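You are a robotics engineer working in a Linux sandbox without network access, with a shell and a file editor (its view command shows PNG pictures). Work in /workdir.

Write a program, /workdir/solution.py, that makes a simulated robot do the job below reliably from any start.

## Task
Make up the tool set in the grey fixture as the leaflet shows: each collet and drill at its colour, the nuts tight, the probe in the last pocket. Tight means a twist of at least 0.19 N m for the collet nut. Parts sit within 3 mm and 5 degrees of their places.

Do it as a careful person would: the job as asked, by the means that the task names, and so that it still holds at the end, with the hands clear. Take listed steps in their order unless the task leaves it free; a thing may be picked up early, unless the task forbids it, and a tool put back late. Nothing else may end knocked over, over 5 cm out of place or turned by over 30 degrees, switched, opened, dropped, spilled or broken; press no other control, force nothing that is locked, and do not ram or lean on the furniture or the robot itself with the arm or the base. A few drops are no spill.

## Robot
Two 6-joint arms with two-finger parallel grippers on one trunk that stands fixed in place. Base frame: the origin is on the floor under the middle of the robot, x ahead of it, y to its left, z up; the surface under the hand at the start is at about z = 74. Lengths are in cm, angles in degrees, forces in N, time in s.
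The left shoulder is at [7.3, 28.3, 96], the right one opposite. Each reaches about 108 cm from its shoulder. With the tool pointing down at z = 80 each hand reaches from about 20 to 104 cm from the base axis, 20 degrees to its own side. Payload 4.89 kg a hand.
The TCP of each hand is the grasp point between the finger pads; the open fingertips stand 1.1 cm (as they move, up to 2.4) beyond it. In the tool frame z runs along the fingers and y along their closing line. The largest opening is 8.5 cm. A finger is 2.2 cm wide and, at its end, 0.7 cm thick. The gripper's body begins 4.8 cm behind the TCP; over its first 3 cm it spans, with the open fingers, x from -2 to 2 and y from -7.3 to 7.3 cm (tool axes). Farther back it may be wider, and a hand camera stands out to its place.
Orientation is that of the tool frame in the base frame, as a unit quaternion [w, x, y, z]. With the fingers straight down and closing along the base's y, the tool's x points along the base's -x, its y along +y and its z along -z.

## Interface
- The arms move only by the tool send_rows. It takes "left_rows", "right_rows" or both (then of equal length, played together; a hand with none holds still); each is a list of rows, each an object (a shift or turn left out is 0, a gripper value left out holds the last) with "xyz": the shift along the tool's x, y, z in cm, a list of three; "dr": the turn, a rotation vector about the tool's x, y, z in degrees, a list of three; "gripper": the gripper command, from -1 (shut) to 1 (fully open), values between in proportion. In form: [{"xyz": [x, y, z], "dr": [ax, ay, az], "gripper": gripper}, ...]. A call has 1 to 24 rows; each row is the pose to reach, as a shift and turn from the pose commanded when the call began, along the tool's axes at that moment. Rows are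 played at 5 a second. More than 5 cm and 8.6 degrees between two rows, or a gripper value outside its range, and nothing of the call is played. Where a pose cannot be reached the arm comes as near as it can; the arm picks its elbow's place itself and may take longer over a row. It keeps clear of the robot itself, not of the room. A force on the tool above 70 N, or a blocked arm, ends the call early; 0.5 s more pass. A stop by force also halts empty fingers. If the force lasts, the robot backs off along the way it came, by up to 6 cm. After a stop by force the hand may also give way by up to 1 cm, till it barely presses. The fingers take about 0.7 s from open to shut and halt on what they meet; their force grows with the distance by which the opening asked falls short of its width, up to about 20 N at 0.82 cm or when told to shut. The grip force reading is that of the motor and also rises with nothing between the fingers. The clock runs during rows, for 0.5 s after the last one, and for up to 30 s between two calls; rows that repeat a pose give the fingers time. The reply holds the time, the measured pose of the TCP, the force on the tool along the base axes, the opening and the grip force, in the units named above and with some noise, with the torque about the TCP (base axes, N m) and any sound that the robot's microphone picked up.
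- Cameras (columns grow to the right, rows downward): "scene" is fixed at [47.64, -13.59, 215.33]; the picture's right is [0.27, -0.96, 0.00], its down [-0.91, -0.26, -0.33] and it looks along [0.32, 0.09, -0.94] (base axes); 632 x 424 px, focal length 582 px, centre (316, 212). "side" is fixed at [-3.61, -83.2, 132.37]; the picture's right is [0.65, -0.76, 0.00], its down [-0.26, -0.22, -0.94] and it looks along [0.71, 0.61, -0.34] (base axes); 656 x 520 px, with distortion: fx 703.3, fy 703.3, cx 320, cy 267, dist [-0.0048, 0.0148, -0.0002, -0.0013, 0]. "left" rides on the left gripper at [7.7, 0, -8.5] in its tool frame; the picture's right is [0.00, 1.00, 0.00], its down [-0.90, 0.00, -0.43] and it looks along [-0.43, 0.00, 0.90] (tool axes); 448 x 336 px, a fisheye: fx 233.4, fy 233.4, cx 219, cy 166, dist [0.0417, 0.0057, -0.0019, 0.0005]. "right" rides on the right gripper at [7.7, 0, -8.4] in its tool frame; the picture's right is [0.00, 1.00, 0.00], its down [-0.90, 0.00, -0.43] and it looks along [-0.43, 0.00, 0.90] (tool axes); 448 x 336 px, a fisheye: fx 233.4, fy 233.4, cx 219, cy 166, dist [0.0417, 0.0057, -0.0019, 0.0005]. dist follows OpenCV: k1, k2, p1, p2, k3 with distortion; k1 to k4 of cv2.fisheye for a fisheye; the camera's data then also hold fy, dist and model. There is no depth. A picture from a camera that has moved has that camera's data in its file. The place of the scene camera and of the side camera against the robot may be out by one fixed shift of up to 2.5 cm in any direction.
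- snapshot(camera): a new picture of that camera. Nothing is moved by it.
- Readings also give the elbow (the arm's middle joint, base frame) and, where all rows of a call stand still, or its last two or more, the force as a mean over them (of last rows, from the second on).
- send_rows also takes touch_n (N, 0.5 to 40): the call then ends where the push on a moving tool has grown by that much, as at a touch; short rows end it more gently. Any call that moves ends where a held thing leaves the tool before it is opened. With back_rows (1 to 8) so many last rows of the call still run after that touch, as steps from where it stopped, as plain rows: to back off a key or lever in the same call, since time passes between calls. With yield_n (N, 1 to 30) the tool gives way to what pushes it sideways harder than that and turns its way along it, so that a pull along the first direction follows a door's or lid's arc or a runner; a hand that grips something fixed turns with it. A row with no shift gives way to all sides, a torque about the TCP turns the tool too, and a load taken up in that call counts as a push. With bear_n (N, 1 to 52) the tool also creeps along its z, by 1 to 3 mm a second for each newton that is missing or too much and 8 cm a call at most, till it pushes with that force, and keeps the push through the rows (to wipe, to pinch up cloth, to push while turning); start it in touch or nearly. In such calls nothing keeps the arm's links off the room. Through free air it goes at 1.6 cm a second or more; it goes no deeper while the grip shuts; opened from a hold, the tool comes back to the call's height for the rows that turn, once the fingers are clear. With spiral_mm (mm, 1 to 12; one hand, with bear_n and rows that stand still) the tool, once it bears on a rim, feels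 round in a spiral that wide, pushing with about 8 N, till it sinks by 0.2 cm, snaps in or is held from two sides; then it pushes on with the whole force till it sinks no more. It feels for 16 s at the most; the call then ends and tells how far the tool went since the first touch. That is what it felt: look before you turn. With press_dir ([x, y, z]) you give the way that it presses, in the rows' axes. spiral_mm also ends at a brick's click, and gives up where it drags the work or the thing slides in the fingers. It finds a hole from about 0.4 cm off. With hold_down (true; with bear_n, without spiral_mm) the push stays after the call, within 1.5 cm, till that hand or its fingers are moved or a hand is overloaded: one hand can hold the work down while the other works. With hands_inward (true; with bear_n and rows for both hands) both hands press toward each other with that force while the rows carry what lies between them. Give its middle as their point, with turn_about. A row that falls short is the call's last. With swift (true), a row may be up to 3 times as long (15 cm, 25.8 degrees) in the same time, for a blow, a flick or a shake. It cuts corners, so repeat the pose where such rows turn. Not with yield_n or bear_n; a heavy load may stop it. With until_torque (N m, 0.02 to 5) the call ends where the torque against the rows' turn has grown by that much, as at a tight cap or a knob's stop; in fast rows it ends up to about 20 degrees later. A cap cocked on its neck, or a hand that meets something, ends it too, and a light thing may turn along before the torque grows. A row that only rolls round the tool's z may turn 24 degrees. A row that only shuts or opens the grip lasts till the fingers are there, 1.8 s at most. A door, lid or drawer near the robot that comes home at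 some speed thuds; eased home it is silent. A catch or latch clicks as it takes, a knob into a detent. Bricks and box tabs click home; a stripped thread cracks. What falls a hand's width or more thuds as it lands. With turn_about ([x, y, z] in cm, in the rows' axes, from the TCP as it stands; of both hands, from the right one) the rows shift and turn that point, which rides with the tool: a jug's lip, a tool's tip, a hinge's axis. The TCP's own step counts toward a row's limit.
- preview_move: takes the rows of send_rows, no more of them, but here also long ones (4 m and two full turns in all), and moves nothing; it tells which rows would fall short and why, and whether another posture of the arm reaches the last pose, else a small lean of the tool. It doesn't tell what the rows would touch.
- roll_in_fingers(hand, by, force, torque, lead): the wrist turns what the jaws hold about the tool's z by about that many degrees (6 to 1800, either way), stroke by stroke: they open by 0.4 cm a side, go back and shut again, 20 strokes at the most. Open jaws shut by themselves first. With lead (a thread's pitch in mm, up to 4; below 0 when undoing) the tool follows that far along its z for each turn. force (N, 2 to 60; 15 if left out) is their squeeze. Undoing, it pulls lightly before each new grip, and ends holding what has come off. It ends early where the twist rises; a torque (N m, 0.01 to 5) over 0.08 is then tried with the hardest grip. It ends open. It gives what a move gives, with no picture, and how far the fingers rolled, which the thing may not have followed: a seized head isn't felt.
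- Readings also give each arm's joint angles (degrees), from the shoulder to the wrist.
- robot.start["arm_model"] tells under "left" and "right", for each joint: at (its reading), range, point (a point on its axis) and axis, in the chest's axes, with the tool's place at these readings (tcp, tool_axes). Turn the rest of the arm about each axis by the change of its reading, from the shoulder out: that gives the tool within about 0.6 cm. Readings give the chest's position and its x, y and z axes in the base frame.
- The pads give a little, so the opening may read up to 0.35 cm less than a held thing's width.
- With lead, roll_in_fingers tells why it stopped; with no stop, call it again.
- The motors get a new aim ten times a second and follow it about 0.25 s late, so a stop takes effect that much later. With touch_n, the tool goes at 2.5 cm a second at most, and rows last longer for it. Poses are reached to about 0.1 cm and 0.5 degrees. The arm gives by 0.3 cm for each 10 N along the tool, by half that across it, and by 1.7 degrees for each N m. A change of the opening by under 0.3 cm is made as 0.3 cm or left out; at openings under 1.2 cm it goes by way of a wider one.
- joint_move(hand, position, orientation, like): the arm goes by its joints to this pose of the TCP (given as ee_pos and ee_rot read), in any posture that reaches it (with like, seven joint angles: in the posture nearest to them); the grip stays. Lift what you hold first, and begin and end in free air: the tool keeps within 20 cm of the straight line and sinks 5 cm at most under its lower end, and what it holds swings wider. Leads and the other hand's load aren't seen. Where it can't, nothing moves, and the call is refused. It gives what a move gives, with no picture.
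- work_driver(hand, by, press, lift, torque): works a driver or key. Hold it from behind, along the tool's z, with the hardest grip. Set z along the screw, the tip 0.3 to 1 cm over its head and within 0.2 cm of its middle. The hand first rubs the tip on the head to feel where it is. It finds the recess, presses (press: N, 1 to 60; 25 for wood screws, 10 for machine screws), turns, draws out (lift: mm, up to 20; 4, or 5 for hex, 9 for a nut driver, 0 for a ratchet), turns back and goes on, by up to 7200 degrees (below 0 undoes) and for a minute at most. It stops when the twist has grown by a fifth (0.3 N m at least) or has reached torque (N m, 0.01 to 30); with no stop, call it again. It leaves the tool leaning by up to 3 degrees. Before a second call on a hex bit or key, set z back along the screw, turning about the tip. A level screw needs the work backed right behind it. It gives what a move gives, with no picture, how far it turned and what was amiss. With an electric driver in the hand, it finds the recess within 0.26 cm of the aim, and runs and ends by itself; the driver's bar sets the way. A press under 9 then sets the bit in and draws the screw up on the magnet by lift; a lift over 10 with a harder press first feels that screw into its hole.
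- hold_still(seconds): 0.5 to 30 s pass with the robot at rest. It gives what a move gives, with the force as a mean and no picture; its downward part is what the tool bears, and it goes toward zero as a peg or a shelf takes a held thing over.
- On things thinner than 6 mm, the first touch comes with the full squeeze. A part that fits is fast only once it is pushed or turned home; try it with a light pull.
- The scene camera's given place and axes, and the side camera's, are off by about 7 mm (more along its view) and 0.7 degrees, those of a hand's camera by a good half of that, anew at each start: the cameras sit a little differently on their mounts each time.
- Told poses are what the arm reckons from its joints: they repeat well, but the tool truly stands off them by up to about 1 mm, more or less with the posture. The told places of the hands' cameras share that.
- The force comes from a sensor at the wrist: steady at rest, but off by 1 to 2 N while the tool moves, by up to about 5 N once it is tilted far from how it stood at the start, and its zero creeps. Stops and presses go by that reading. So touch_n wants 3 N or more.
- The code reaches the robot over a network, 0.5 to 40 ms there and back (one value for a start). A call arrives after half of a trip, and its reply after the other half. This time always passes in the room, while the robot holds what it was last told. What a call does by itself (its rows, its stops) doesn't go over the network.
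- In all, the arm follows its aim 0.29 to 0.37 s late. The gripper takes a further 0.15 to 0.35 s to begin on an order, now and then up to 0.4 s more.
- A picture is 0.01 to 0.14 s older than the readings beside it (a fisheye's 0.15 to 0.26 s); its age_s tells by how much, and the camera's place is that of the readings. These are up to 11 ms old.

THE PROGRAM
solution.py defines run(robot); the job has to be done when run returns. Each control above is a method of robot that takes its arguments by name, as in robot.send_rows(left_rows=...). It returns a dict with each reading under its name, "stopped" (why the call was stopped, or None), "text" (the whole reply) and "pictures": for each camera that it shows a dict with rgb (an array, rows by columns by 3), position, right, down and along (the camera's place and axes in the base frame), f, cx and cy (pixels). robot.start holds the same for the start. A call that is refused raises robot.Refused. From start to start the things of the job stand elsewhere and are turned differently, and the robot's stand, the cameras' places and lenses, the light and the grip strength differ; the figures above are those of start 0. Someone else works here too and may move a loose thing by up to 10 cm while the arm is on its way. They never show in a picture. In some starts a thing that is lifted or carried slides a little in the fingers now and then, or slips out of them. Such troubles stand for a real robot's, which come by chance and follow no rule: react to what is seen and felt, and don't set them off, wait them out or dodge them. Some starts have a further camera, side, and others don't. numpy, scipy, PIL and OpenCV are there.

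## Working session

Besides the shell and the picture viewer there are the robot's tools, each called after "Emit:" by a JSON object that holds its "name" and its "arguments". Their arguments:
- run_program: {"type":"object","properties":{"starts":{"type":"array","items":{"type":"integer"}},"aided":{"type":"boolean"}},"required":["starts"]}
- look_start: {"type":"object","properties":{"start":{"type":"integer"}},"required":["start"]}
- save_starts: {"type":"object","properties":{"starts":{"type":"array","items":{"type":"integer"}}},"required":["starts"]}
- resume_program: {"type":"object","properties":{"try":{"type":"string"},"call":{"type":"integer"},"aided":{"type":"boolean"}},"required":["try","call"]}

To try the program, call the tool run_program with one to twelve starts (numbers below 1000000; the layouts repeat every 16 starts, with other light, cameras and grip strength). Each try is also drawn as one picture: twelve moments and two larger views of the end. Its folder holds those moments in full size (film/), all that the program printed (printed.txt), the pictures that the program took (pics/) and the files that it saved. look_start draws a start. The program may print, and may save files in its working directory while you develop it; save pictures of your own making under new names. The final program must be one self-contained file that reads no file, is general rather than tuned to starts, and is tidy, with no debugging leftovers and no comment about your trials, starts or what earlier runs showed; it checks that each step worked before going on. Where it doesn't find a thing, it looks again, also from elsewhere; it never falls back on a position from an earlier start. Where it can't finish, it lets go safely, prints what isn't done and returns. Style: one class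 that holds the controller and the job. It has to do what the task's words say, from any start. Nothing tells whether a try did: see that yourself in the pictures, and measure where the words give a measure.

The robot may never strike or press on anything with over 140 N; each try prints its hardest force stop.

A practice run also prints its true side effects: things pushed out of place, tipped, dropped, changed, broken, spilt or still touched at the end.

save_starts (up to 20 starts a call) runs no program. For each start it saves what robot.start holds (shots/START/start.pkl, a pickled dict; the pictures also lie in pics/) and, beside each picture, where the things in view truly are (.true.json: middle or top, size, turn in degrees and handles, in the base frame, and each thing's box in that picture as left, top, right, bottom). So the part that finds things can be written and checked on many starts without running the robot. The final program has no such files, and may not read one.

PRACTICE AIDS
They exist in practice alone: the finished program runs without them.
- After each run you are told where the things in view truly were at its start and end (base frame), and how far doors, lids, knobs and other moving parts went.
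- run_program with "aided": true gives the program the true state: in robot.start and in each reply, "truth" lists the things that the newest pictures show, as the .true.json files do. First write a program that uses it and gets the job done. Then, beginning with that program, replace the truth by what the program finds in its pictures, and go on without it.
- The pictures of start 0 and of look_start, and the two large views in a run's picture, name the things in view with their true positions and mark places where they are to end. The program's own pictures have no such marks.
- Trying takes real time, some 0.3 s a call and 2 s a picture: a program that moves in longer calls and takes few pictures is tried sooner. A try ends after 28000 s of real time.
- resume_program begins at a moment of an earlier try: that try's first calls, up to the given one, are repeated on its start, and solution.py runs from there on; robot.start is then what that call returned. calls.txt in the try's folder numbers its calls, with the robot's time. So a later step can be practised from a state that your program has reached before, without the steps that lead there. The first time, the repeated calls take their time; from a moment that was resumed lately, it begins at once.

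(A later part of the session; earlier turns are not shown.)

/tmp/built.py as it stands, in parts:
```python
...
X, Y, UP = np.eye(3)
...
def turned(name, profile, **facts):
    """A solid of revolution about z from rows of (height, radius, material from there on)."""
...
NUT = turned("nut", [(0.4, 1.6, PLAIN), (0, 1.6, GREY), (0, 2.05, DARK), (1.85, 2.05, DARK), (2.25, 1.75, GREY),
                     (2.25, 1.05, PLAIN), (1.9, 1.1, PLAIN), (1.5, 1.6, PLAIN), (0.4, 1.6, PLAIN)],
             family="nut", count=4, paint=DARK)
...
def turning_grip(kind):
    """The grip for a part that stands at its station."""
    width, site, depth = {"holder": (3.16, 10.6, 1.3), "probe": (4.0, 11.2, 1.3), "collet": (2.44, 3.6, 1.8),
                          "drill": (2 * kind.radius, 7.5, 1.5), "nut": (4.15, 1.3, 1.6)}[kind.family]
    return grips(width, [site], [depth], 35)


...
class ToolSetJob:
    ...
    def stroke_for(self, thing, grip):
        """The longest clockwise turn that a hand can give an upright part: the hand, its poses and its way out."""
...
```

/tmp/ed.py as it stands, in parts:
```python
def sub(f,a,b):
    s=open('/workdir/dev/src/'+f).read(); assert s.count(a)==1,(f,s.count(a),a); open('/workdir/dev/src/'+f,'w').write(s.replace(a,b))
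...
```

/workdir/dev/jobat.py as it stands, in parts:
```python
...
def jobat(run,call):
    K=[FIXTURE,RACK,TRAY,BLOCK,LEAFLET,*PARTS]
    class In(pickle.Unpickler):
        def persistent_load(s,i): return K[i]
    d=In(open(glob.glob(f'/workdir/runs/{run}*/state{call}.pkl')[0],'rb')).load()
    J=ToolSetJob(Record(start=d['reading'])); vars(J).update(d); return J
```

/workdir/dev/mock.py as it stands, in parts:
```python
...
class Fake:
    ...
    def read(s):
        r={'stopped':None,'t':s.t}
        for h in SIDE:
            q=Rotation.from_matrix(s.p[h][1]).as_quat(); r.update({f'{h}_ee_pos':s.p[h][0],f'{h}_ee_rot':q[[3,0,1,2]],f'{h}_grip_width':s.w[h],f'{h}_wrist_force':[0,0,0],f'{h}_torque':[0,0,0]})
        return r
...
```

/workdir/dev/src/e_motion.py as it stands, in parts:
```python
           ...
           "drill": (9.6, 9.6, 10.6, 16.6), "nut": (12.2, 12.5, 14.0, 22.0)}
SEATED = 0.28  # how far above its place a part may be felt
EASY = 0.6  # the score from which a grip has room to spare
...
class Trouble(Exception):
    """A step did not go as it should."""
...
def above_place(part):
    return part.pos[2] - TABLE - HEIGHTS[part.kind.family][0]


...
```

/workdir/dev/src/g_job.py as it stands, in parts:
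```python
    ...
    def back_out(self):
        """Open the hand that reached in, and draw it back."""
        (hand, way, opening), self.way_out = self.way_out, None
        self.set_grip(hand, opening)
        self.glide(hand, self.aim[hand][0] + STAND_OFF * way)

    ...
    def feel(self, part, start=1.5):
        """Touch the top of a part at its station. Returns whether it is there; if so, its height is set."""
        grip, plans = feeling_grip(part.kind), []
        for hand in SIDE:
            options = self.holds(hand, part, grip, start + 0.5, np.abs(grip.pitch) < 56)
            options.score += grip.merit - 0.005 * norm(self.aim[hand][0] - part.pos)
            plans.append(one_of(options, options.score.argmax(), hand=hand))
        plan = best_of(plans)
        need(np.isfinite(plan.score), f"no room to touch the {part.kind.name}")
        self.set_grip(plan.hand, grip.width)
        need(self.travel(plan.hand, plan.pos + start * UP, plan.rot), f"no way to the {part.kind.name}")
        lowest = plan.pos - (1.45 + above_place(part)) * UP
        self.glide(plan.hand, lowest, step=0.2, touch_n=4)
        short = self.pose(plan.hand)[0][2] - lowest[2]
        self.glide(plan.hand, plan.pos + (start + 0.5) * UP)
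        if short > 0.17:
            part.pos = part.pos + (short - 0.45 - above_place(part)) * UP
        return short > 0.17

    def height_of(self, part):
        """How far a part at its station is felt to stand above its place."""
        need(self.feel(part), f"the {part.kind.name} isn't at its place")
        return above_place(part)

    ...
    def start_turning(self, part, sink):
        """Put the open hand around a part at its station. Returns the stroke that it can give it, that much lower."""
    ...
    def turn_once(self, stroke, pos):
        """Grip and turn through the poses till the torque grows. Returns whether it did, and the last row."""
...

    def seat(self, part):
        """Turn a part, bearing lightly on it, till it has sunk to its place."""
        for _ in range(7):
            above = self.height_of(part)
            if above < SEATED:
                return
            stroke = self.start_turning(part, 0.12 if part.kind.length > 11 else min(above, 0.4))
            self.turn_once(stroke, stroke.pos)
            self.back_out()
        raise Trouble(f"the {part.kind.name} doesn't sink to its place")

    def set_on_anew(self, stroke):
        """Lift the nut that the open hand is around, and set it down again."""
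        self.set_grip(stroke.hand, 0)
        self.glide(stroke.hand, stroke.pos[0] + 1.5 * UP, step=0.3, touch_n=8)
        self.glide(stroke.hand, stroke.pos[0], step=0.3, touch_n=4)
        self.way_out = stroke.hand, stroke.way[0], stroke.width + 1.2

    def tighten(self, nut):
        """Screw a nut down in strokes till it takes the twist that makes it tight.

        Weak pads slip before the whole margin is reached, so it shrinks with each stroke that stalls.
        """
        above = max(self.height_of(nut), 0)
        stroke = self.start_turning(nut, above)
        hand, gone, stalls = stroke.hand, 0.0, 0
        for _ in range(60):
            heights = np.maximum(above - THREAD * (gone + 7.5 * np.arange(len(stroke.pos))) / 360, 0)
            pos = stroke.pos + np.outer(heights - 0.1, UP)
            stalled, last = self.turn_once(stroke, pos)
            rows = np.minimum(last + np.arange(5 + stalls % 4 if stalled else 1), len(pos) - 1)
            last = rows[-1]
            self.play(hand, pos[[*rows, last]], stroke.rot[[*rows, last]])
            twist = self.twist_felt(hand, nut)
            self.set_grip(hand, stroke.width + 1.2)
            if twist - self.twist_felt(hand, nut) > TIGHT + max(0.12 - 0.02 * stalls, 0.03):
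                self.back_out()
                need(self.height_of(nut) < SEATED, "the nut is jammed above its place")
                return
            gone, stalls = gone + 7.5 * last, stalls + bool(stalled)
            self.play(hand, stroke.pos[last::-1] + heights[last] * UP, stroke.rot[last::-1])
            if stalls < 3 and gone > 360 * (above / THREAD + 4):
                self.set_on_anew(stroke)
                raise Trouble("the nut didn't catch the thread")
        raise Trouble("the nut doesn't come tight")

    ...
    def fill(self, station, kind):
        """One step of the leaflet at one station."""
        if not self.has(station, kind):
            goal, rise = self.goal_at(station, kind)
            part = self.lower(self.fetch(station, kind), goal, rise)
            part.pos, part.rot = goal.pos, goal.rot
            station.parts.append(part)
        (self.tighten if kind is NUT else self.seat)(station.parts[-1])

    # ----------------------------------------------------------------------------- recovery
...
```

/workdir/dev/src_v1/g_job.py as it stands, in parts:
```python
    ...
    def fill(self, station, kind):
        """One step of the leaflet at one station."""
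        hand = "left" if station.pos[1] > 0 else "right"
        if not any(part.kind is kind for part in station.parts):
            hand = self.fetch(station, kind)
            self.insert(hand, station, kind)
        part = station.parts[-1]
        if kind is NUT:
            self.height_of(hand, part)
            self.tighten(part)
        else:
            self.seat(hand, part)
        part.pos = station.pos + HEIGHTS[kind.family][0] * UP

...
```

```bash
cd /workdir/dev; cat z_dev.py 2>/dev/null | head -5; cat src/z_dev.py; cat pic.py; cat jobat.py
```

```text
RESUME = None
ADOPT = None
STRESS = 0
LIMIT = 1600


def run(robot):
    import sys, pickle, time, traceback, functools
    out = open("out.txt", "w", buffering=1)
    sys.stdout = out
    np.set_printoptions(precision=2, suppress=True, linewidth=200)
    log, state = [], Record(depth=0, truth=[], calls=0, load=None, timer=1e9, listed=[], all=[])
    dice = np.random.default_rng(int(robot.start["pictures"]["scene"]["rgb"].sum()) if STRESS else 0)

    class Spy:
        start = robot.start
        Refused = robot.Refused
        def __getattr__(s, name):
            def call(**args):
                hand = "left" if "left_rows" in args else "right"
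                if STRESS and name == "send_rows" and job.load[hand] and job.load[hand] is not state.load:
                    state.load = job.load[hand]; p = STRESS * (0.5 if state.load.kind.length > 11 else 1)
                    state.timer = dice.integers(2, 50) if dice.random() < p else 1e9
                if STRESS and name == "send_rows" and job.load[hand]:
                    rows = args[hand + "_rows"]; state.timer -= len(rows)
                    if state.timer < 0:
                        key, still = hand + "_rows", {"xyz": [0, 0, 0], "dr": [0, 0, 0]}
                        call_(**{key: rows[:len(rows) + state.timer + 1]}); state.timer = 1e9
                        call_(**{key: [{**still, "gripper": (job.load[hand].width + 0.8) / 4.25 - 1}] * 3})
                        r = dict(call_(**{key: [{**still, "gripper": -1}]})); r["stopped"] = "STRESS"
                        print(f"#{state.calls} STRESS DROP {job.load[hand].kind.name} at {np.array(r[hand + '_ee_pos']) - job.fixture.pos} w{r[hand + '_grip_width']}")
                        return r
                return call_(**args)
            def call_(**args):
                r = getattr(robot, name)(**args)
                state.calls += 1
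                if state.calls > LIMIT: raise SystemExit("LIMIT")
                if r.get("truth"): state.truth = r["truth"]; state.all = (state.all + r["truth"])[-250:]
                entry = dict(n=state.calls, name=name, args={k: v for k, v in args.items() if "rows" not in k},
                             read={k: v for k, v in r.items() if k not in ("pictures", "truth")})
                if name == "snapshot":
                    pic = dict(r["pictures"][args["camera"]]); pic["rgb"] = cv2.imencode(".png", np.asarray(pic["rgb"]))[1]
                    pack = lambda t: t and (t.kind.name, t.pos, t.rot)
                    entry.update(pic=pic, truth=r.get("truth"), read={k: v for k, v in job.reading.items() if k not in ("pictures", "truth")},
                                 by=[f.name for f in traceback.extract_stack()[:-1] if f.name not in ("traced",)][-6:],
                                 mount={h: m.copy() for h, m in job.mount.items()}, things=[pack(t) for t in job.things],
                                 load={h: pack(t) for h, t in job.load.items()})
                log.append(entry)
                if r.get("stopped"): print("  " * state.depth + f"#{state.calls} {r['stopped'][:58]}")
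                for line in r.get("text", "").split("\n"):
                    if "out of reach" in line or "heard" in line: print("  " * state.depth + f"#{state.calls} NOTE {line[:200]}")
                return r
            return call

    def true_of(t):
        name = lambda n: n.replace('collet holder','holder').replace('setting ','').replace('collet nut','nut').replace('-topped','').replace('-banded','')
        c = [q for q in state.truth if name(q["name"]) == t.kind.name]
        if not c: return ""
        q = min(c, key=lambda q: norm(middle_of(t) - q["centre"]))
        return f" err{middle_of(t) - q['centre']}t{q.get('tilt', 0)}"

    def show(v):
        if isinstance(v, Record):
            if hasattr(v, "kind"): return f"{v.kind.name}{middle_of(v)}t{np.degrees(np.arccos(np.clip(v.rot[2, 2], -1, 1))):.0f}" + true_of(v)
            if hasattr(v, "parts"): return v.name
            if hasattr(v, "push"): return f"shove({v.hand} push{v.push[:2]} z{v.rot[:, 2]} s{v.score:.2f})"
            if hasattr(v, "thing"): return f"plan({v.hand} {show(v.thing)} z{v.rot[:, 2]} cam{v.rot[2, 0]:.1f} w{v.grip.span:.2f} o{v.opening:.1f} s{v.score:.2f})" + (f" slide{v.slide.shift[:2]}{v.slide.angle}" if hasattr(v, 'slide') else '')
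            if hasattr(v, "way") and hasattr(v, "hand"): return f"stroke({v.hand} {len(v.pos)} z{v.rot[0][:, 2]} cam{v.rot[0][2, 0]:.1f})"
            return getattr(v, "name", "_")
        if isinstance(v, (list, tuple)): return "[" + ",".join(show(x) for x in v[:5]) + "]"
        return f"{v:.2f}" if isinstance(v, (float, np.floating)) else str(v)

    def trace(name, before):
        plain = getattr(ToolSetJob, name)
        def traced(self, *a, **k):
            if before: print("  " * state.depth + f"#{state.calls} t{self.reading.get('t', 0):.0f} {name} " + " ".join(show(x) for x in a))
            state.depth += before
            try: r = plain(self, *a, **k)
            except Trouble as e:
                if not hasattr(e, "told"): print("  " * state.depth + f"#{state.calls} TROUBLE in {name}: {e}"); e.told = 1
                raise
            finally: state.depth -= before
            if name == "refind": print("  " * state.depth + f"#{state.calls} refind {show(a[0])} b{belief(a[0], a[1]):.2f} n{len(a[1])}")
            elif name == "check_load": print("  " * state.depth + f"#{state.calls} load {r} {show(self.held(a[0]))} w{self.reading[a[0] + '_grip_width']}")
            elif name == "feel": print("  " * state.depth + f"#{state.calls} feel {r} above {above_place(a[0]):.2f} {show(a[0])} F{log[-2]['read']['left_wrist_force'][2]},{log[-2]['read']['right_wrist_force'][2]}")
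            elif name == "twist_felt": state.tw = getattr(state, "tw", []) + [r]
            elif name == "tighten": print("  " * state.depth + f"twists {np.array(state.tw[::2]) - state.tw[1::2]}"); state.tw = []
            elif name in ("take_stock", "rummage"):
                seen = {(t.kind.name, *np.round(middle_of(t) / 1.0)) for t in state.listed}
                new = [t for t in self.loose(*PARTS, RACK, TRAY, BLOCK) if not any(u.kind is t.kind and norm(middle_of(u) - middle_of(t)) < 0.3 for u in state.listed)]
                print("\n".join([f"    {name} #{state.calls} cpu{time.process_time():.0f} {show(a)} missing {[k.name for k in self.missing(PARTS)]}"] + ["    " + show(t) + f" b{getattr(t, 'belief', 0):.2f}" for t in new]))
                for k in self.missing(PARTS):
                    print("      truth", [(q["name"], q["centre"], q.get("tilt")) for q in state.all if k.name.split()[-1] in q["name"].split()[-1] and k.name.split()[0] in q["name"] and all(norm(middle_of(t) - q["centre"]) > 1 for t in self.things if t.kind is k)][-2:])
                state.listed = [Record(**vars(t)) for t in self.things]
            elif r is not None and name not in ("inspect", "carry", "fetch"): print("  " * state.depth + f"-> {name} {show(r)}" + (" " + show(a[1]) if name == "height_of" else ""))
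            return r
        setattr(ToolSetJob, name, traced)

    for name in "survey fill stage pick let_go review drag shove budge lower tighten".split():
        if hasattr(ToolSetJob, name): trace(name, 1)
    for name in "take_stock rummage refind check_load release feel twist_felt stroke_for inspect carry fetch seat make_handy shove_for".split():
        if hasattr(ToolSetJob, name): trace(name, 0)
    job = ToolSetJob(Spy())
    kinds = {id(k): i for i, k in enumerate([FIXTURE, RACK, TRAY, BLOCK, LEAFLET, *PARTS])}
    class Out(pickle.Pickler):
        def persistent_id(s, o): return kinds.get(id(o))
    class In(pickle.Unpickler):
        def persistent_load(s, i): return [FIXTURE, RACK, TRAY, BLOCK, LEAFLET, *PARTS][i]
    def saving(plain):
        def call(*a):
            d = {k: v for k, v in vars(job).items() if k not in ("robot", "views", "overview", "fill", "survey", "free") and not callable(v)}
            d["reading"] = {k: v for k, v in job.reading.items() if k not in ("pictures",)}
            d["overview"] = Record(corner=job.overview.corner, shape=job.overview.shape, table=np.uint8(job.overview.table))
            Out(open(f"state{state.calls}.pkl", "wb")).dump(d)
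            return plain(*a)
        return call
    job.fill = saving(job.fill)
    job.make_handy = saving(job.make_handy)
    if RESUME:
        import io, zlib, base64
        vars(job).update(In(io.BytesIO(zlib.decompress(base64.b64decode(RESUME[1])))).load()); state.calls = RESUME[0]
        todo = job.to_do
        if todo: job.clear_out = lambda: None; job.steps = lambda: todo
        job.step = None; job.unsure = False
    if ADOPT:
        job.opening = {h: robot.start[h + "_grip_width"] for h in SIDE}
        job.find_fixture(0); todo = []
        for i, (station, kind) in enumerate(job.steps()):
            if i in ADOPT[0]: station.parts.append(Record(kind=kind, pos=station.pos + HEIGHTS[kind.family][0] * UP, rot=np.eye(3)))
            else: todo.append((station, kind))
        job.mishaps = [(np.array(ADOPT[1]), np.eye(3))]
        if len(ADOPT) > 3: todo[0][0].parts.append(job.goal_at(*todo[0])[0])
        job.survey(); job.unsure = False
        job.clear_out = lambda: None; job.steps = lambda: todo[:ADOPT[2]]
    if STRESS:
        if STRESS > 0.3: job.tighten = lambda nut: print("nut above", job.height_of(nut))
        globals().update(ATTEMPTS=4, ROUNDS=1)
    t0 = time.time()
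    print("START", robot.start.get("t"))
    try:
        job.run()
    except BaseException:
        traceback.print_exc(file=out)
    print(f"END calls {state.calls} sim {job.reading.get('t')} real {time.time() - t0:.0f} cpu {time.process_time():.0f} mem {__import__('resource').getrusage(0).ru_maxrss // 1000}")
    pickle.dump(log, open("log.pkl", "wb"))
# pic.py RUNDIR n1 n2 ... : snapshots with the believed things drawn in
import sys; sys.path.insert(0,'/workdir/dev')
from off import *
S=build(ALL); globals().update({k:v for k,v in vars(S).items() if not k.startswith('__')})
KINDS={k.name:k for k in [FIXTURE,RACK,TRAY,BLOCK,LEAFLET,*PARTS]}
def logof(run): return pickle.load(open(glob.glob(f"/workdir/runs/{run}*/log.pkl")[0],"rb"))
def un(t): return Record(kind=KINDS[t[0]],pos=t[1],rot=t[2]) if t and t[0] in KINDS else None
def viewof(l):
    pic=dict(l['pic']); pic['rgb']=cv2.imdecode(pic['rgb'],-1); h=l['args']['camera']
    v=make_view(pic,h,l['read'][h+'_grip_width']); remount(v,l['mount'][h])
    v.things=[un(t) for t in l['things'] if un(t)]; shade(v,[t for t in v.things if t.kind.boxes is not None])
    v.load=None; v.colour=pic["rgb"]/255
    if l['load'][h]:
        w,x,y,z=l['read'][h+'_ee_rot']; R=Rotation.from_quat([x,y,z,w]).as_matrix(); t=un(l['load'][h])
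        v.load=Record(kind=t.kind,pos=l['read'][h+'_ee_pos']+R@t.pos,rot=R@t.rot)
    return v
if __name__=='__main__':
    L=logof(sys.argv[1]); ims=[]
    P=[l for l in L if 'pic' in l and l['args']['camera']!='scene']
    if len(sys.argv)<3: print([(l['n'],l['by'][-4:-1]) for l in P[16:]]); sys.exit()
    for n in sys.argv[2:]:
        l=[l for l in P if l['n']==abs(int(n))][0]; v=viewof(l)
        ims.append(overlay(S,v,(v.things+[v.load]*bool(v.load))*(int(n)>0),2 if len(sys.argv)<7 else 1))
    sheet(ims,min(len(ims),2 if len(sys.argv)<7 else 3))
import sys; sys.path.insert(0,'/workdir/dev')
from pic import *
import io
def jobat(run,call):
    K=[FIXTURE,RACK,TRAY,BLOCK,LEAFLET,*PARTS]
    class In(pickle.Unpickler):
        def persistent_load(s,i): return K[i]
    d=In(open(glob.glob(f'/workdir/runs/{run}*/state{call}.pkl')[0],'rb')).load()
    J=ToolSetJob(Record(start=d['reading'])); vars(J).update(d); return J
```

```bash
cd /workdir/dev; cp -r src src_v11; python3 - <<'E'
from ed import *
sub('src/e_motion.py','SEATED = 0.28','SEATED = 0.18') if False else None
import re
p='src/e_motion.py'; s=open(p).read(); s=s.replace('SEATED = 0.28','SEATED = 0.18'); open(p,'w').write(s)
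p='src/g_job.py'; s=open(p).read()
a='''        lowest = plan.pos - (1.45 + above_place(part)) * UP
'''
b='''        slack = 1.2 if part.kind.family == "drill" else 0.45  # a point may meet the fingers far up their slope
        lowest = plan.pos - (1 + slack + above_place(part)) * UP
'''
assert a in s; s=s.replace(a,b)
a='''            part.pos = part.pos + (short - 0.45 - above_place(part)) * UP
'''
b='''            part.pos = part.pos + (max(short - slack, 0) - above_place(part)) * UP
'''
assert a in s; s=s.replace(a,b)
a=s[s.index('    def seat(self, part):'):s.index('    def set_on_anew')]
b='''    def seat(self, station):
        """Turn the station's last part, bearing lightly on it, till it has sunk to its place.

        A collet stands high where its holder does, so then the holder is turned.
        """
        last = station.parts[-1]
        part = station.parts[0] if last.kind.family == "collet" else last
        for _ in range(7):
            above = self.height_of(last)
            part.pos = part.pos + (above - above_place(part)) * UP
            if above < SEATED:
                return
            stroke = self.start_turning(part, 0.12 if part.kind.length > 11 else min(above, 0.4))
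            self.turn_once(stroke, stroke.pos)
            self.back_out()
        raise Trouble(f"the {last.kind.name} doesn't sink to its place")

'''
s=s.replace(a,b)
a='''        (self.tighten if kind is NUT else self.seat)(station.parts[-1])
'''
b='''        if kind is NUT:
            self.tighten(station.parts[-1])
        else:
            self.seat(station)
'''
assert a in s; s=s.replace(a,b)
a='above = max(self.height_of(nut), 0)'; assert a in s; s=s.replace(a,'above = self.height_of(nut)')
open(p,'w').write(s)
E
cat > t105.py <<'E'
from jobat import *
J=jobat('036_start105',391)
st=J.stations[0]; print([ (p.kind.name,p.pos) for p in st.parts])
h=st.parts[0]; h.pos=h.pos+(0.56-0.12-above_place(h))*UP
s=J.stroke_for(h,turning_grip(h.kind)); print(s.hand,len(s.pos),s.rot[0][:,2],s.score)
E
python3 t105.py; grep -n "def above_place" -A4 src/*.py; cat src/e_motion.py | sed -n 20,400p
```

```text
[('holder', array([89.94,  8.05, 75.08])), ('red collet', array([89.94,  8.05, 85.34]))]
left 21 [ 0.35  0.46 -0.82] 2.9800000178813937
src/e_motion.py:49:def above_place(part):
src/e_motion.py-50-    return part.pos[2] - TABLE - HEIGHTS[part.kind.family][0]
src/e_motion.py-51-
src/e_motion.py-52-
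src/e_motion.py-53-class ToolSetJob:

# Views of the left half of the table, as (eye, target, heading of the picture's top) from the fixture.
SURVEY = [((-24, 8, 30), (-6, 6, 2), 180), ((-20, 26, 33), (-14, 26, 0), 180), ((-20, 46, 34), (-12, 46, 0), 180),
          ((-6, 28, 32), (0, 14, 4), 120), ((2, 42, 34), (6, 42, 0), 60), ((1, 24, 34), (4, 22, 0), 30),
          ((3, 8, 34), (4, 6, 4), 30), ((-14, 6, 33), (-14, 6, 0), 30)]


class Trouble(Exception):
    """A step did not go as it should."""


class Impasse(Trouble):
    """There is nothing to try, going by what is known."""


def need(condition, complaint, trouble=Trouble):
    if not condition:
        raise trouble(complaint)


def best_of(plans):
    """The plan with the highest score, or None if there is none."""
    return max(filter(None, plans), key=lambda plan: plan.score, default=None)


def hand_for(pos):
    return "left" if pos[1] > 0 else "right"


def above_place(part):
    return part.pos[2] - TABLE - HEIGHTS[part.kind.family][0]


class ToolSetJob:
    """The controller and the job."""

    def __init__(self, robot):
        self.robot = robot
        self.reading = robot.start
        self.aim = {hand: self.pose(hand) for hand in SIDE}
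        self.opening = dict.fromkeys(SIDE, OPEN)
        self.mount = {hand: np.zeros(6) for hand in SIDE}
        self.load = dict.fromkeys(SIDE)
        self.things = []
        self.views = []
        self.fixture = None
        self.stations = []
        self.to_do = []
        self.step = None
        self.unsure = True
        self.overview = None
        self.way_out = None
        self.at_work = None
        self.mishaps = []
        self.budged = []
        self.random = np.random.default_rng(0)

    # ------------------------------------------------------------------------------- moving

    def pose(self, hand):
        w, x, y, z = self.reading[f"{hand}_ee_rot"]
        return np.array(self.reading[f"{hand}_ee_pos"], float), Rotation.from_quat([x, y, z, w]).as_matrix()

    def play(self, hand, positions, rotations, opening=None, **options):
        """Send the poses as rows. Returns why the arm stopped early, or None."""
        extra = {} if opening is None else {"gripper": float(np.clip(2 * opening / OPEN - 1, -1, 1))}
        for first in range(0, len(positions), 24):
            pos, rot = positions[first:first + 24], rotations[first:first + 24]
            shifts, turns = (pos - self.aim[hand][0]) @ self.aim[hand][1], turn_between(self.aim[hand][1], rot)
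            rows = [{"xyz": xyz.tolist(), "dr": dr.tolist(), **extra} for xyz, dr in zip(shifts, turns)]
            self.reading = self.robot.send_rows(**{f"{hand}_rows": rows}, **options)
            if self.reading["stopped"]:
                self.aim[hand] = self.pose(hand)
                return self.reading["stopped"]
            self.aim[hand] = pos[-1], rot[-1]
        return None

    def glide(self, hand, pos, rot=None, step=1.5, **options):
        """Move in a straight line and come to rest. Returns why the arm stopped early, or None."""
        start, axes = self.aim[hand]
        spin = np.zeros(3) if rot is None else turn_between(axes, rot)
        count = int(max(norm(pos - start) / step, norm(spin) / 8)) + 1
        shares = np.r_[np.arange(1, count + 1) / count, 1, 1][:, None]
        return self.play(hand, start + shares * (pos - start), axes @ turn(shares * spin), **options)

    def set_grip(self, hand, opening):
        """Open or shut the fingers. Returns the opening that they reach."""
        self.play(hand, *(part[None] for part in self.aim[hand]), opening=opening)
        self.opening[hand] = self.reading[f"{hand}_grip_width"]
        return self.opening[hand]

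    def clearance(self, hand, pos, rot, opening, load=None, ignore=(), also=()):
        """For each tool pose, the room that the arm, the hand and what it holds have around them."""
        spheres = hand_spheres(round(float(opening), 1))
        if load is not None:
            spheres = np.r_[spheres, np.pad(skin_of(load), ((0, 0), (0, 1)))]
        links = arm_shape(hand, arm_joints(hand, pos, rot)[0])[2]
        points = np.concatenate([spheres[:, :3] @ np.swapaxes(rot, -1, -2) + pos[:, None], links], 1)
        return self.room(points, np.r_[spheres[:, 3], np.full(links.shape[1], 6.0)], ignore, also)

    def room(self, points, radii, ignore=(), also=()):
        """The least distance from each row of spheres to the table and the things on it."""
        radii = np.broadcast_to(radii, points.shape[1])
        least = (points[..., 2] - radii - TABLE + 0.1).min(-1, initial=FAR)
        lows, highs = points.min(0, initial=1e3) - radii[:, None], points.max(0, initial=-1e3) + radii[:, None]
        for thing in without(self.things, [*ignore, *also]) + list(also):
            low, high = bounds(thing)
            near = np.flatnonzero((np.maximum(low - highs, lows - high) < FAR).all(-1))
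            if len(near):
                least = np.minimum(least, (distance_to(thing, points[:, near]) - radii[near]).min(-1))
        return least

    def exits(self, hand, pos, rot):
        """Clear, straight ways up from a pose, as joint angles."""
        home, ways = unit((shoulder(hand) - pos) * [1, 1, 0]), [arm_joints(hand, pos[None], rot)[0]]
        for rise, back in itertools.product((5, 11, 19), (0, 0.7)):
            places = pos + np.linspace(0, rise, rise + 1)[:, None] * (UP + back * home)
            joints, fine = arm_joints(hand, places, rot)
            if fine[1:].all() and np.abs(np.diff(joints, axis=0)).max() < 20:
                room = self.clearance(hand, places, np.tile(rot, (rise + 1, 1, 1)), self.opening[hand], self.load[hand])
                if room.min() > min(room[0], 1.0) - 0.15:
                    ways.append(joints)
        return ways

    def route(self, hand, pos, rot):
        """Rows that take the hand to the pose without coming near anything, or None."""
        routes = [(one, other, []) for one in self.exits(hand, *self.aim[hand]) for other in self.exits(hand, pos, rot)]
        weights, climb = [2, 2, 1.5, 0.6, 0.6, 0.3], 0.2 if self.load[hand] else 1.0  # a load has less far to fall
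        routes.sort(key=lambda way: norm(np.diff(np.r_[way[0], way[1][::-1]], axis=0) * weights).sum())
        for index in self.random.integers(len(routes), size=150):
            one, other, _ = routes[index]
            detour = (one[-1] + other[-1]) / 2 + self.random.normal([0, -15, 10, 0, 0, 0], [10, 12, 15, 30, 20, 50])
            routes.append((one, other, [np.clip(detour, *JOINT_RANGE)]))
        for one, other, detour in routes:
            stops = [one[-1], *detour, other[-1]]
            legs = [np.linspace(a, b, int(np.abs((b - a) * [3, 3, 2, 1, 1, 0.6]).max() / 3) + 2)
                    for a, b in zip(stops, stops[1:])]
            places, axes, _ = arm_shape(hand, np.concatenate(legs))
            steps = norm(np.diff(places, axis=0)) + 0.15 * norm(turn_between(axes[:-1], axes[1:]))
            gone = np.r_[0, np.cumsum(steps)]
            room = self.clearance(hand, places, axes, self.opening[hand], self.load[hand])
            wanted = np.minimum(np.minimum(room[0] + 0.15 * gone, room[-1] + 0.15 * (gone[-1] - gone)), 2.6) - 0.2
            floor = np.minimum(*(end[2] + climb * norm((places - end)[:, :2]) for end in places[[0, -1]]))
            if (room >= wanted).all() and (places[:, 2] > np.minimum(floor - 4, TABLE + 15)).all():
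                rows = [self.paced(hand, leg) for leg in (one, *legs, other[::-1]) if len(leg) > 1]
                return arm_shape(hand, np.concatenate(rows))[:2]
        return None

    @staticmethod
    def paced(hand, joints):
        """As few of the joint angles along a leg as the limits of a row allow."""
        places, axes, _ = arm_shape(hand, joints)
        cost = np.maximum.reduce([norm(np.diff(places, axis=0)) / 4.4, norm(turn_between(axes[:-1], axes[1:])) / 8,
                                  np.abs(np.diff(joints, axis=0)).max(1) / 10])
        cost = np.r_[0, np.cumsum(cost + 1e-9)]
        marks = np.linspace(0, cost[-1], int(cost[-1]) + 2)[1:]
        return np.stack([np.interp(marks, cost, column) for column in joints.T], 1)

    def travel(self, hand, pos, rot):
        """Go to the pose through free air and come to rest there."""
        for other in SIDE:
            if other != hand:
                self.park(other)
        return self.go(hand, pos, rot)

    def go(self, hand, pos, rot):
        rows = self.route(hand, pos, rot)
        if rows is None:
            return False
        stopped = self.play(hand, *(np.concatenate([column, column[[-1] * 3]]) for column in rows))
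        self.aim[hand] = self.pose(hand)
        return not stopped and norm(self.aim[hand][0] - pos) < 1.0

    def park(self, hand):
        place = np.array([52.0, 68.0 * SIDE[hand], 110.0])
        if norm(self.aim[hand][0] - place) > 3:
            self.go(hand, place, frame(-UP, heading(180.0 + 30 * SIDE[hand])))

    # ------------------------------------------------------------------------------ looking

    def blocks(self):
        return [thing for thing in self.things if thing.kind.boxes is not None and thing.kind.paint != PLAIN]

    def snap(self, hand):
        picture = self.robot.snapshot(camera=hand)["pictures"][hand]
        view = make_view(picture, hand, self.reading[f"{hand}_grip_width"])
        remount(view, self.mount[hand])
        shade(view, self.blocks())
        return view

    def look(self, hand, target, eye, top=None):
        """Take a picture of the target from as near to the eye as the hand gets; top is the way its top should face."""
        back, rise, roll = grid([0, 2, 4, 7, 10, 14, 19, 25], [0, 2.5, 5, 9, 14], np.arange(0, 360, 15.0))
        eyes = eye + back[:, None] * unit((shoulder(hand) - eye) * [1, 1, 0]) + rise[:, None] * UP
        axes = frame(target - eyes, X + 0.01 * Y) @ yaw(roll) @ turn([-10, 0, 0])
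        rot = axes @ LENS_AXES.T
        pos = eyes - rot @ LENS
        joints, fine = arm_joints(hand, pos, rot)
        cost = back + 1.2 * rise + 0.02 * np.abs(joints - arm_joints(hand, *self.aim[hand])[0]).max(1)
        if top is not None:
            cost += 6 * (1 - dot(unit(rot[:, :, 0] * [1, 1, 0]), top))
        choices = np.flatnonzero(fine)
        choices = choices[self.clearance(hand, pos[choices], rot[choices], self.opening[hand]) > 2.0]
        for choice in choices[np.argsort(cost[choices])][:3]:
            if self.travel(hand, pos[choice], rot[choice]):
                return self.snap(hand)
        return None

    def look_around(self, hand, target, bearings, elevation, distance=17.0):
        """Views of the target from the bearings, which count from the side of the hand's shoulder."""
        home = np.degrees(np.arctan2(*(shoulder(hand) - target)[1::-1]))
        ways = heading(home + np.array(bearings, float))
        slope = np.radians(elevation)
        eyes = target + distance * (np.cos(slope) * ways + np.sin(slope) * UP)
        views = [self.look(hand, target, eye, -way * np.sign(elevation - 50)) for eye, way in zip(eyes, ways)]
        return [view for view in views if view is not None]

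    def sweep(self, around, scatter):
        """Views of the whole table, taken from above all that may stand on it."""
        self.clear_hands()
        known, views = self.things, []
        self.things = [unseen(around + 5 * X, (80, 200, 20.5)), unseen(around + 30 * X, (40, 200, 26))]
        try:
            for hand, side in SIDE.items():
                self.set_grip(hand, OPEN)
                for eye, target, top in SURVEY:
                    eye = np.add(eye, [*self.random.uniform(-scatter, scatter, 2), 0])
                    top = heading(side * (top + self.random.normal(0, 8 * scatter)))
                    views.append(self.look(hand, *(around + np.multiply([target, eye], [1, side, 1])), top))
        finally:
            self.things = known
        return [view for view in views if view is not None]

    def clear_hands(self):
        for hand in sorted(SIDE, key=lambda hand: -self.aim[hand][0][0]):
            self.park(hand)

    def find_fixture(self, scatter):
        """Find the fixture, calibrate the hand cameras on it and read which pocket is for which colour."""
        self.things = [unseen(np.array([120, 0, TABLE]), (130, 300, 20.5))]
        self.clear_hands()
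        scene = make_view(self.robot.snapshot(camera="scene")["pictures"]["scene"], None, OPEN)
        rough = next(Overview([scene], [60, -70], [125, 70]).guesses(rest_poses(FIXTURE)[0]), None)
        need(rough, "the scene camera doesn't show the fixture")
        views = self.sweep(rough.pos, scatter)
        overview = Overview(views, rough.pos - [15, 35, 0], rough.pos + [15, 35, 0])
        guess = next(overview.guesses(rest_poses(FIXTURE)[0]), None)
        need(guess, "the hand cameras don't show the fixture")
        fits = [Record(**vars(guess)) for _ in SIDE]
        for hand, fixture in zip(SIDE, fits):
            own = [view for view in views if view.hand == hand]
            need(len(own) > 3, "too few views of the fixture")
            fit(fixture, own, freedom(fixture, 1, 2), (1.5, 1, 0.7, 0.5, 0.3, 0.2, 0.2, 0.2), self.mount[hand])
        fixture = Record(kind=FIXTURE, pos=(fits[0].pos + fits[1].pos) / 2,
                         rot=frame(UP, fits[0].rot[:, 0] + fits[1].rot[:, 0]))
        need(belief(fixture, views) > 0.65, "the fixture doesn't look as it should")
        pockets = POCKETS @ fixture.rot.T + fixture.pos
        labels = pockets[:, None] + np.array([(x, y, 0) for x in (-3.4, 3.4) for y in (-1, 0, 1)]) @ fixture.rot.T
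        shown = np.sum([[np.clip(likeness(view, paint, project(view, labels)), 0, 1).sum(1)
                         for paint in COLOURS.values()] for view in views], axis=0)
        order = max(itertools.permutations(range(5)), key=lambda order: shown[range(4), order[:4]].sum())
        self.stations = [Record(name=name, pos=pockets[index] - 7.5 * UP, parts=[], put_off=False)
                         for name, index in zip([*COLOURS, "last"], order)]
        self.fixture, self.views = fixture, views

    def loose(self, *kinds):
        return without([thing for thing in self.things if any(thing.kind is kind for kind in kinds)],
                       [part for station in self.stations for part in station.parts])

    def missing(self, kinds):
        return [kind for kind in kinds if lacking(kind, self.things)]

    def take_stock(self):
        """List anew what the views show on the table, and look at the drills from the side."""
        low, high = self.fixture.pos - [38, 70, 0], self.fixture.pos + [30, 70, 0]
        earlier, self.overview = self.loose(*PARTS, *STANDS), Overview(self.views, low, high)
        self.things = [self.fixture, *(part for station in self.stations for part in station.parts)]
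        self.things += search(STANDS, self.overview, self.things, earlier)
        self.things.append(find_leaflet(self.overview) or unseen(self.fixture.pos + 31 * X, (40, 60, 28)))
        for view in self.views:
            shade(view, self.blocks())
        self.overview = Overview(self.views, low, high)
        self.things += search(self.missing(without(PARTS, DRILLS.values())), self.overview, self.things, earlier)
        known = list(self.things)
        for block in self.loose(BLOCK) if self.missing(DRILLS.values()) else ():
            self.things.append(unseen(block.pos, (17, 2, 11.2), block.rot))
            self.overview.near = self.look_around(hand_for(block.pos), block.pos + 5 * UP, (-35, 0, 35), 42, 21)
        self.things = known
        self.things += search(self.missing(DRILLS.values()), self.overview, known, earlier)
        self.overview.edges.clear()

    def rummage(self, site):
        """Look closely at a place where something went wrong. Parts may lean there or lie on other things."""
        site = np.r_[site[:2], TABLE]
        self.things.append(unseen(site, (14, 14, 14)))
        views = [self.look(hand_for(site), site + 3 * UP, site + 28 * UP + 11 * way)
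                 for way in heading(np.arange(0, 360, 60.0))]
        views = [view for view in views if view is not None]
        self.things.pop()
        doubted = [part for part in self.loose(*PARTS)
                   if norm(middle_of(part) - site) < 14 and belief(part, views) < 0.5 and self.lift_for(part) < 3]
        self.things = without(self.things, doubted)
        overview = Overview(views, site - 15, site + 15)
        overview.table = 1
        for part in search(self.missing(PARTS), overview, self.things, doubted, fallen=True):
            self.set_down(part)
            self.things.append(part)

    def survey(self):
        """Find every thing. While some are missing, add views from other places."""
        for scatter in (0, 7, 9):
            if self.fixture is None:
                self.find_fixture(scatter + 3 * self.random.random() * bool(self.things))
            else:
                self.views = self.views * (scatter > 0) + self.sweep(self.fixture.pos, scatter)
            self.take_stock()
            sites = [pos for pos, _ in self.mishaps[:-4:-1]] + ([self.step[0].pos] if self.step else [])
            for count, site in enumerate(sites):
                fresh = all(norm((site - other)[:2]) > 5 for other in sites[:count])
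                if count + scatter == 0 or fresh and self.missing(PARTS):
                    self.rummage(site)
            for part in self.loose(*PARTS):
                self.set_down(part)
            if not self.missing(PARTS + STANDS) or any(station.put_off for station in self.stations):
                return

    def set_down(self, thing):
        """Correct a part's height and lean by what it must be resting on."""
        kind = thing.kind
        if abs(thing.rot[2, 2]) > 0.96 and kind.length < 11:
            thing.pos, thing.rot = middle_of(thing), frame(np.sign(thing.rot[2, 2]) * UP, X)
            thing.pos = thing.pos - thing.rot @ kind.middle
        floors = [TABLE]
        for block in self.blocks():
            if distance_to(block, middle_of(thing) * [1, 1, 0] + (TABLE + 0.5) * UP) < 0:
                floors = [TABLE + block.kind.length, *(TABLE + hole[2] for hole in block.kind.holes)]
        drops = skin_of(thing)[:, 2].min() - np.array(floors)
        if np.abs(drops).min() < 0.5:
            thing.pos = thing.pos - drops[np.abs(drops).argmin()] * UP

    def refind(self, thing, views):
        """Fit a resting part closely to fresh views. Returns whether they show it about where it was."""
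        if not views:
            return False
        modes = [[*0.3 * X, 0, 0, 0], [*0.3 * Y, 0, 0, 0]]
        if abs(thing.rot[2, 2]) < 0.999 and len(views) > 1:
            fit(thing, views, freedom(thing, 0.5, 5), (0.7, 0.6, 0.5, 0.3, 0.2))
            self.set_down(thing)
        if abs(thing.rot[2, 2]) < 0.7:
            modes.append([0, 0, 0, *4 * UP])
        fit(thing, views, modes, (0.5, 0.3, 0.2, 0.12, 0.12))
        return belief(thing, views) > 0.25

    def refind_blocks(self, part, views):
        """Follow the loose blocks next to a part, which may have been nudged."""
        for block in self.loose(*STANDS):
            if views and distance_to(block, middle_of(part)) < part.kind.length / 2 + 4:
                moved = Record(**vars(block))
                fit(moved, views, freedom(block, 0.7, 4), (1.5, 1, 0.7, 0.5, 0.3, 0.2))
                if belief(moved, views) > belief(block, views) + 0.15:
                    block.pos, block.rot = moved.pos, moved.rot
```

```bash
cd /workdir; dev/mk.sh z_dev.py; nproc
```

```text
2211 /workdir/solution.py
2
```

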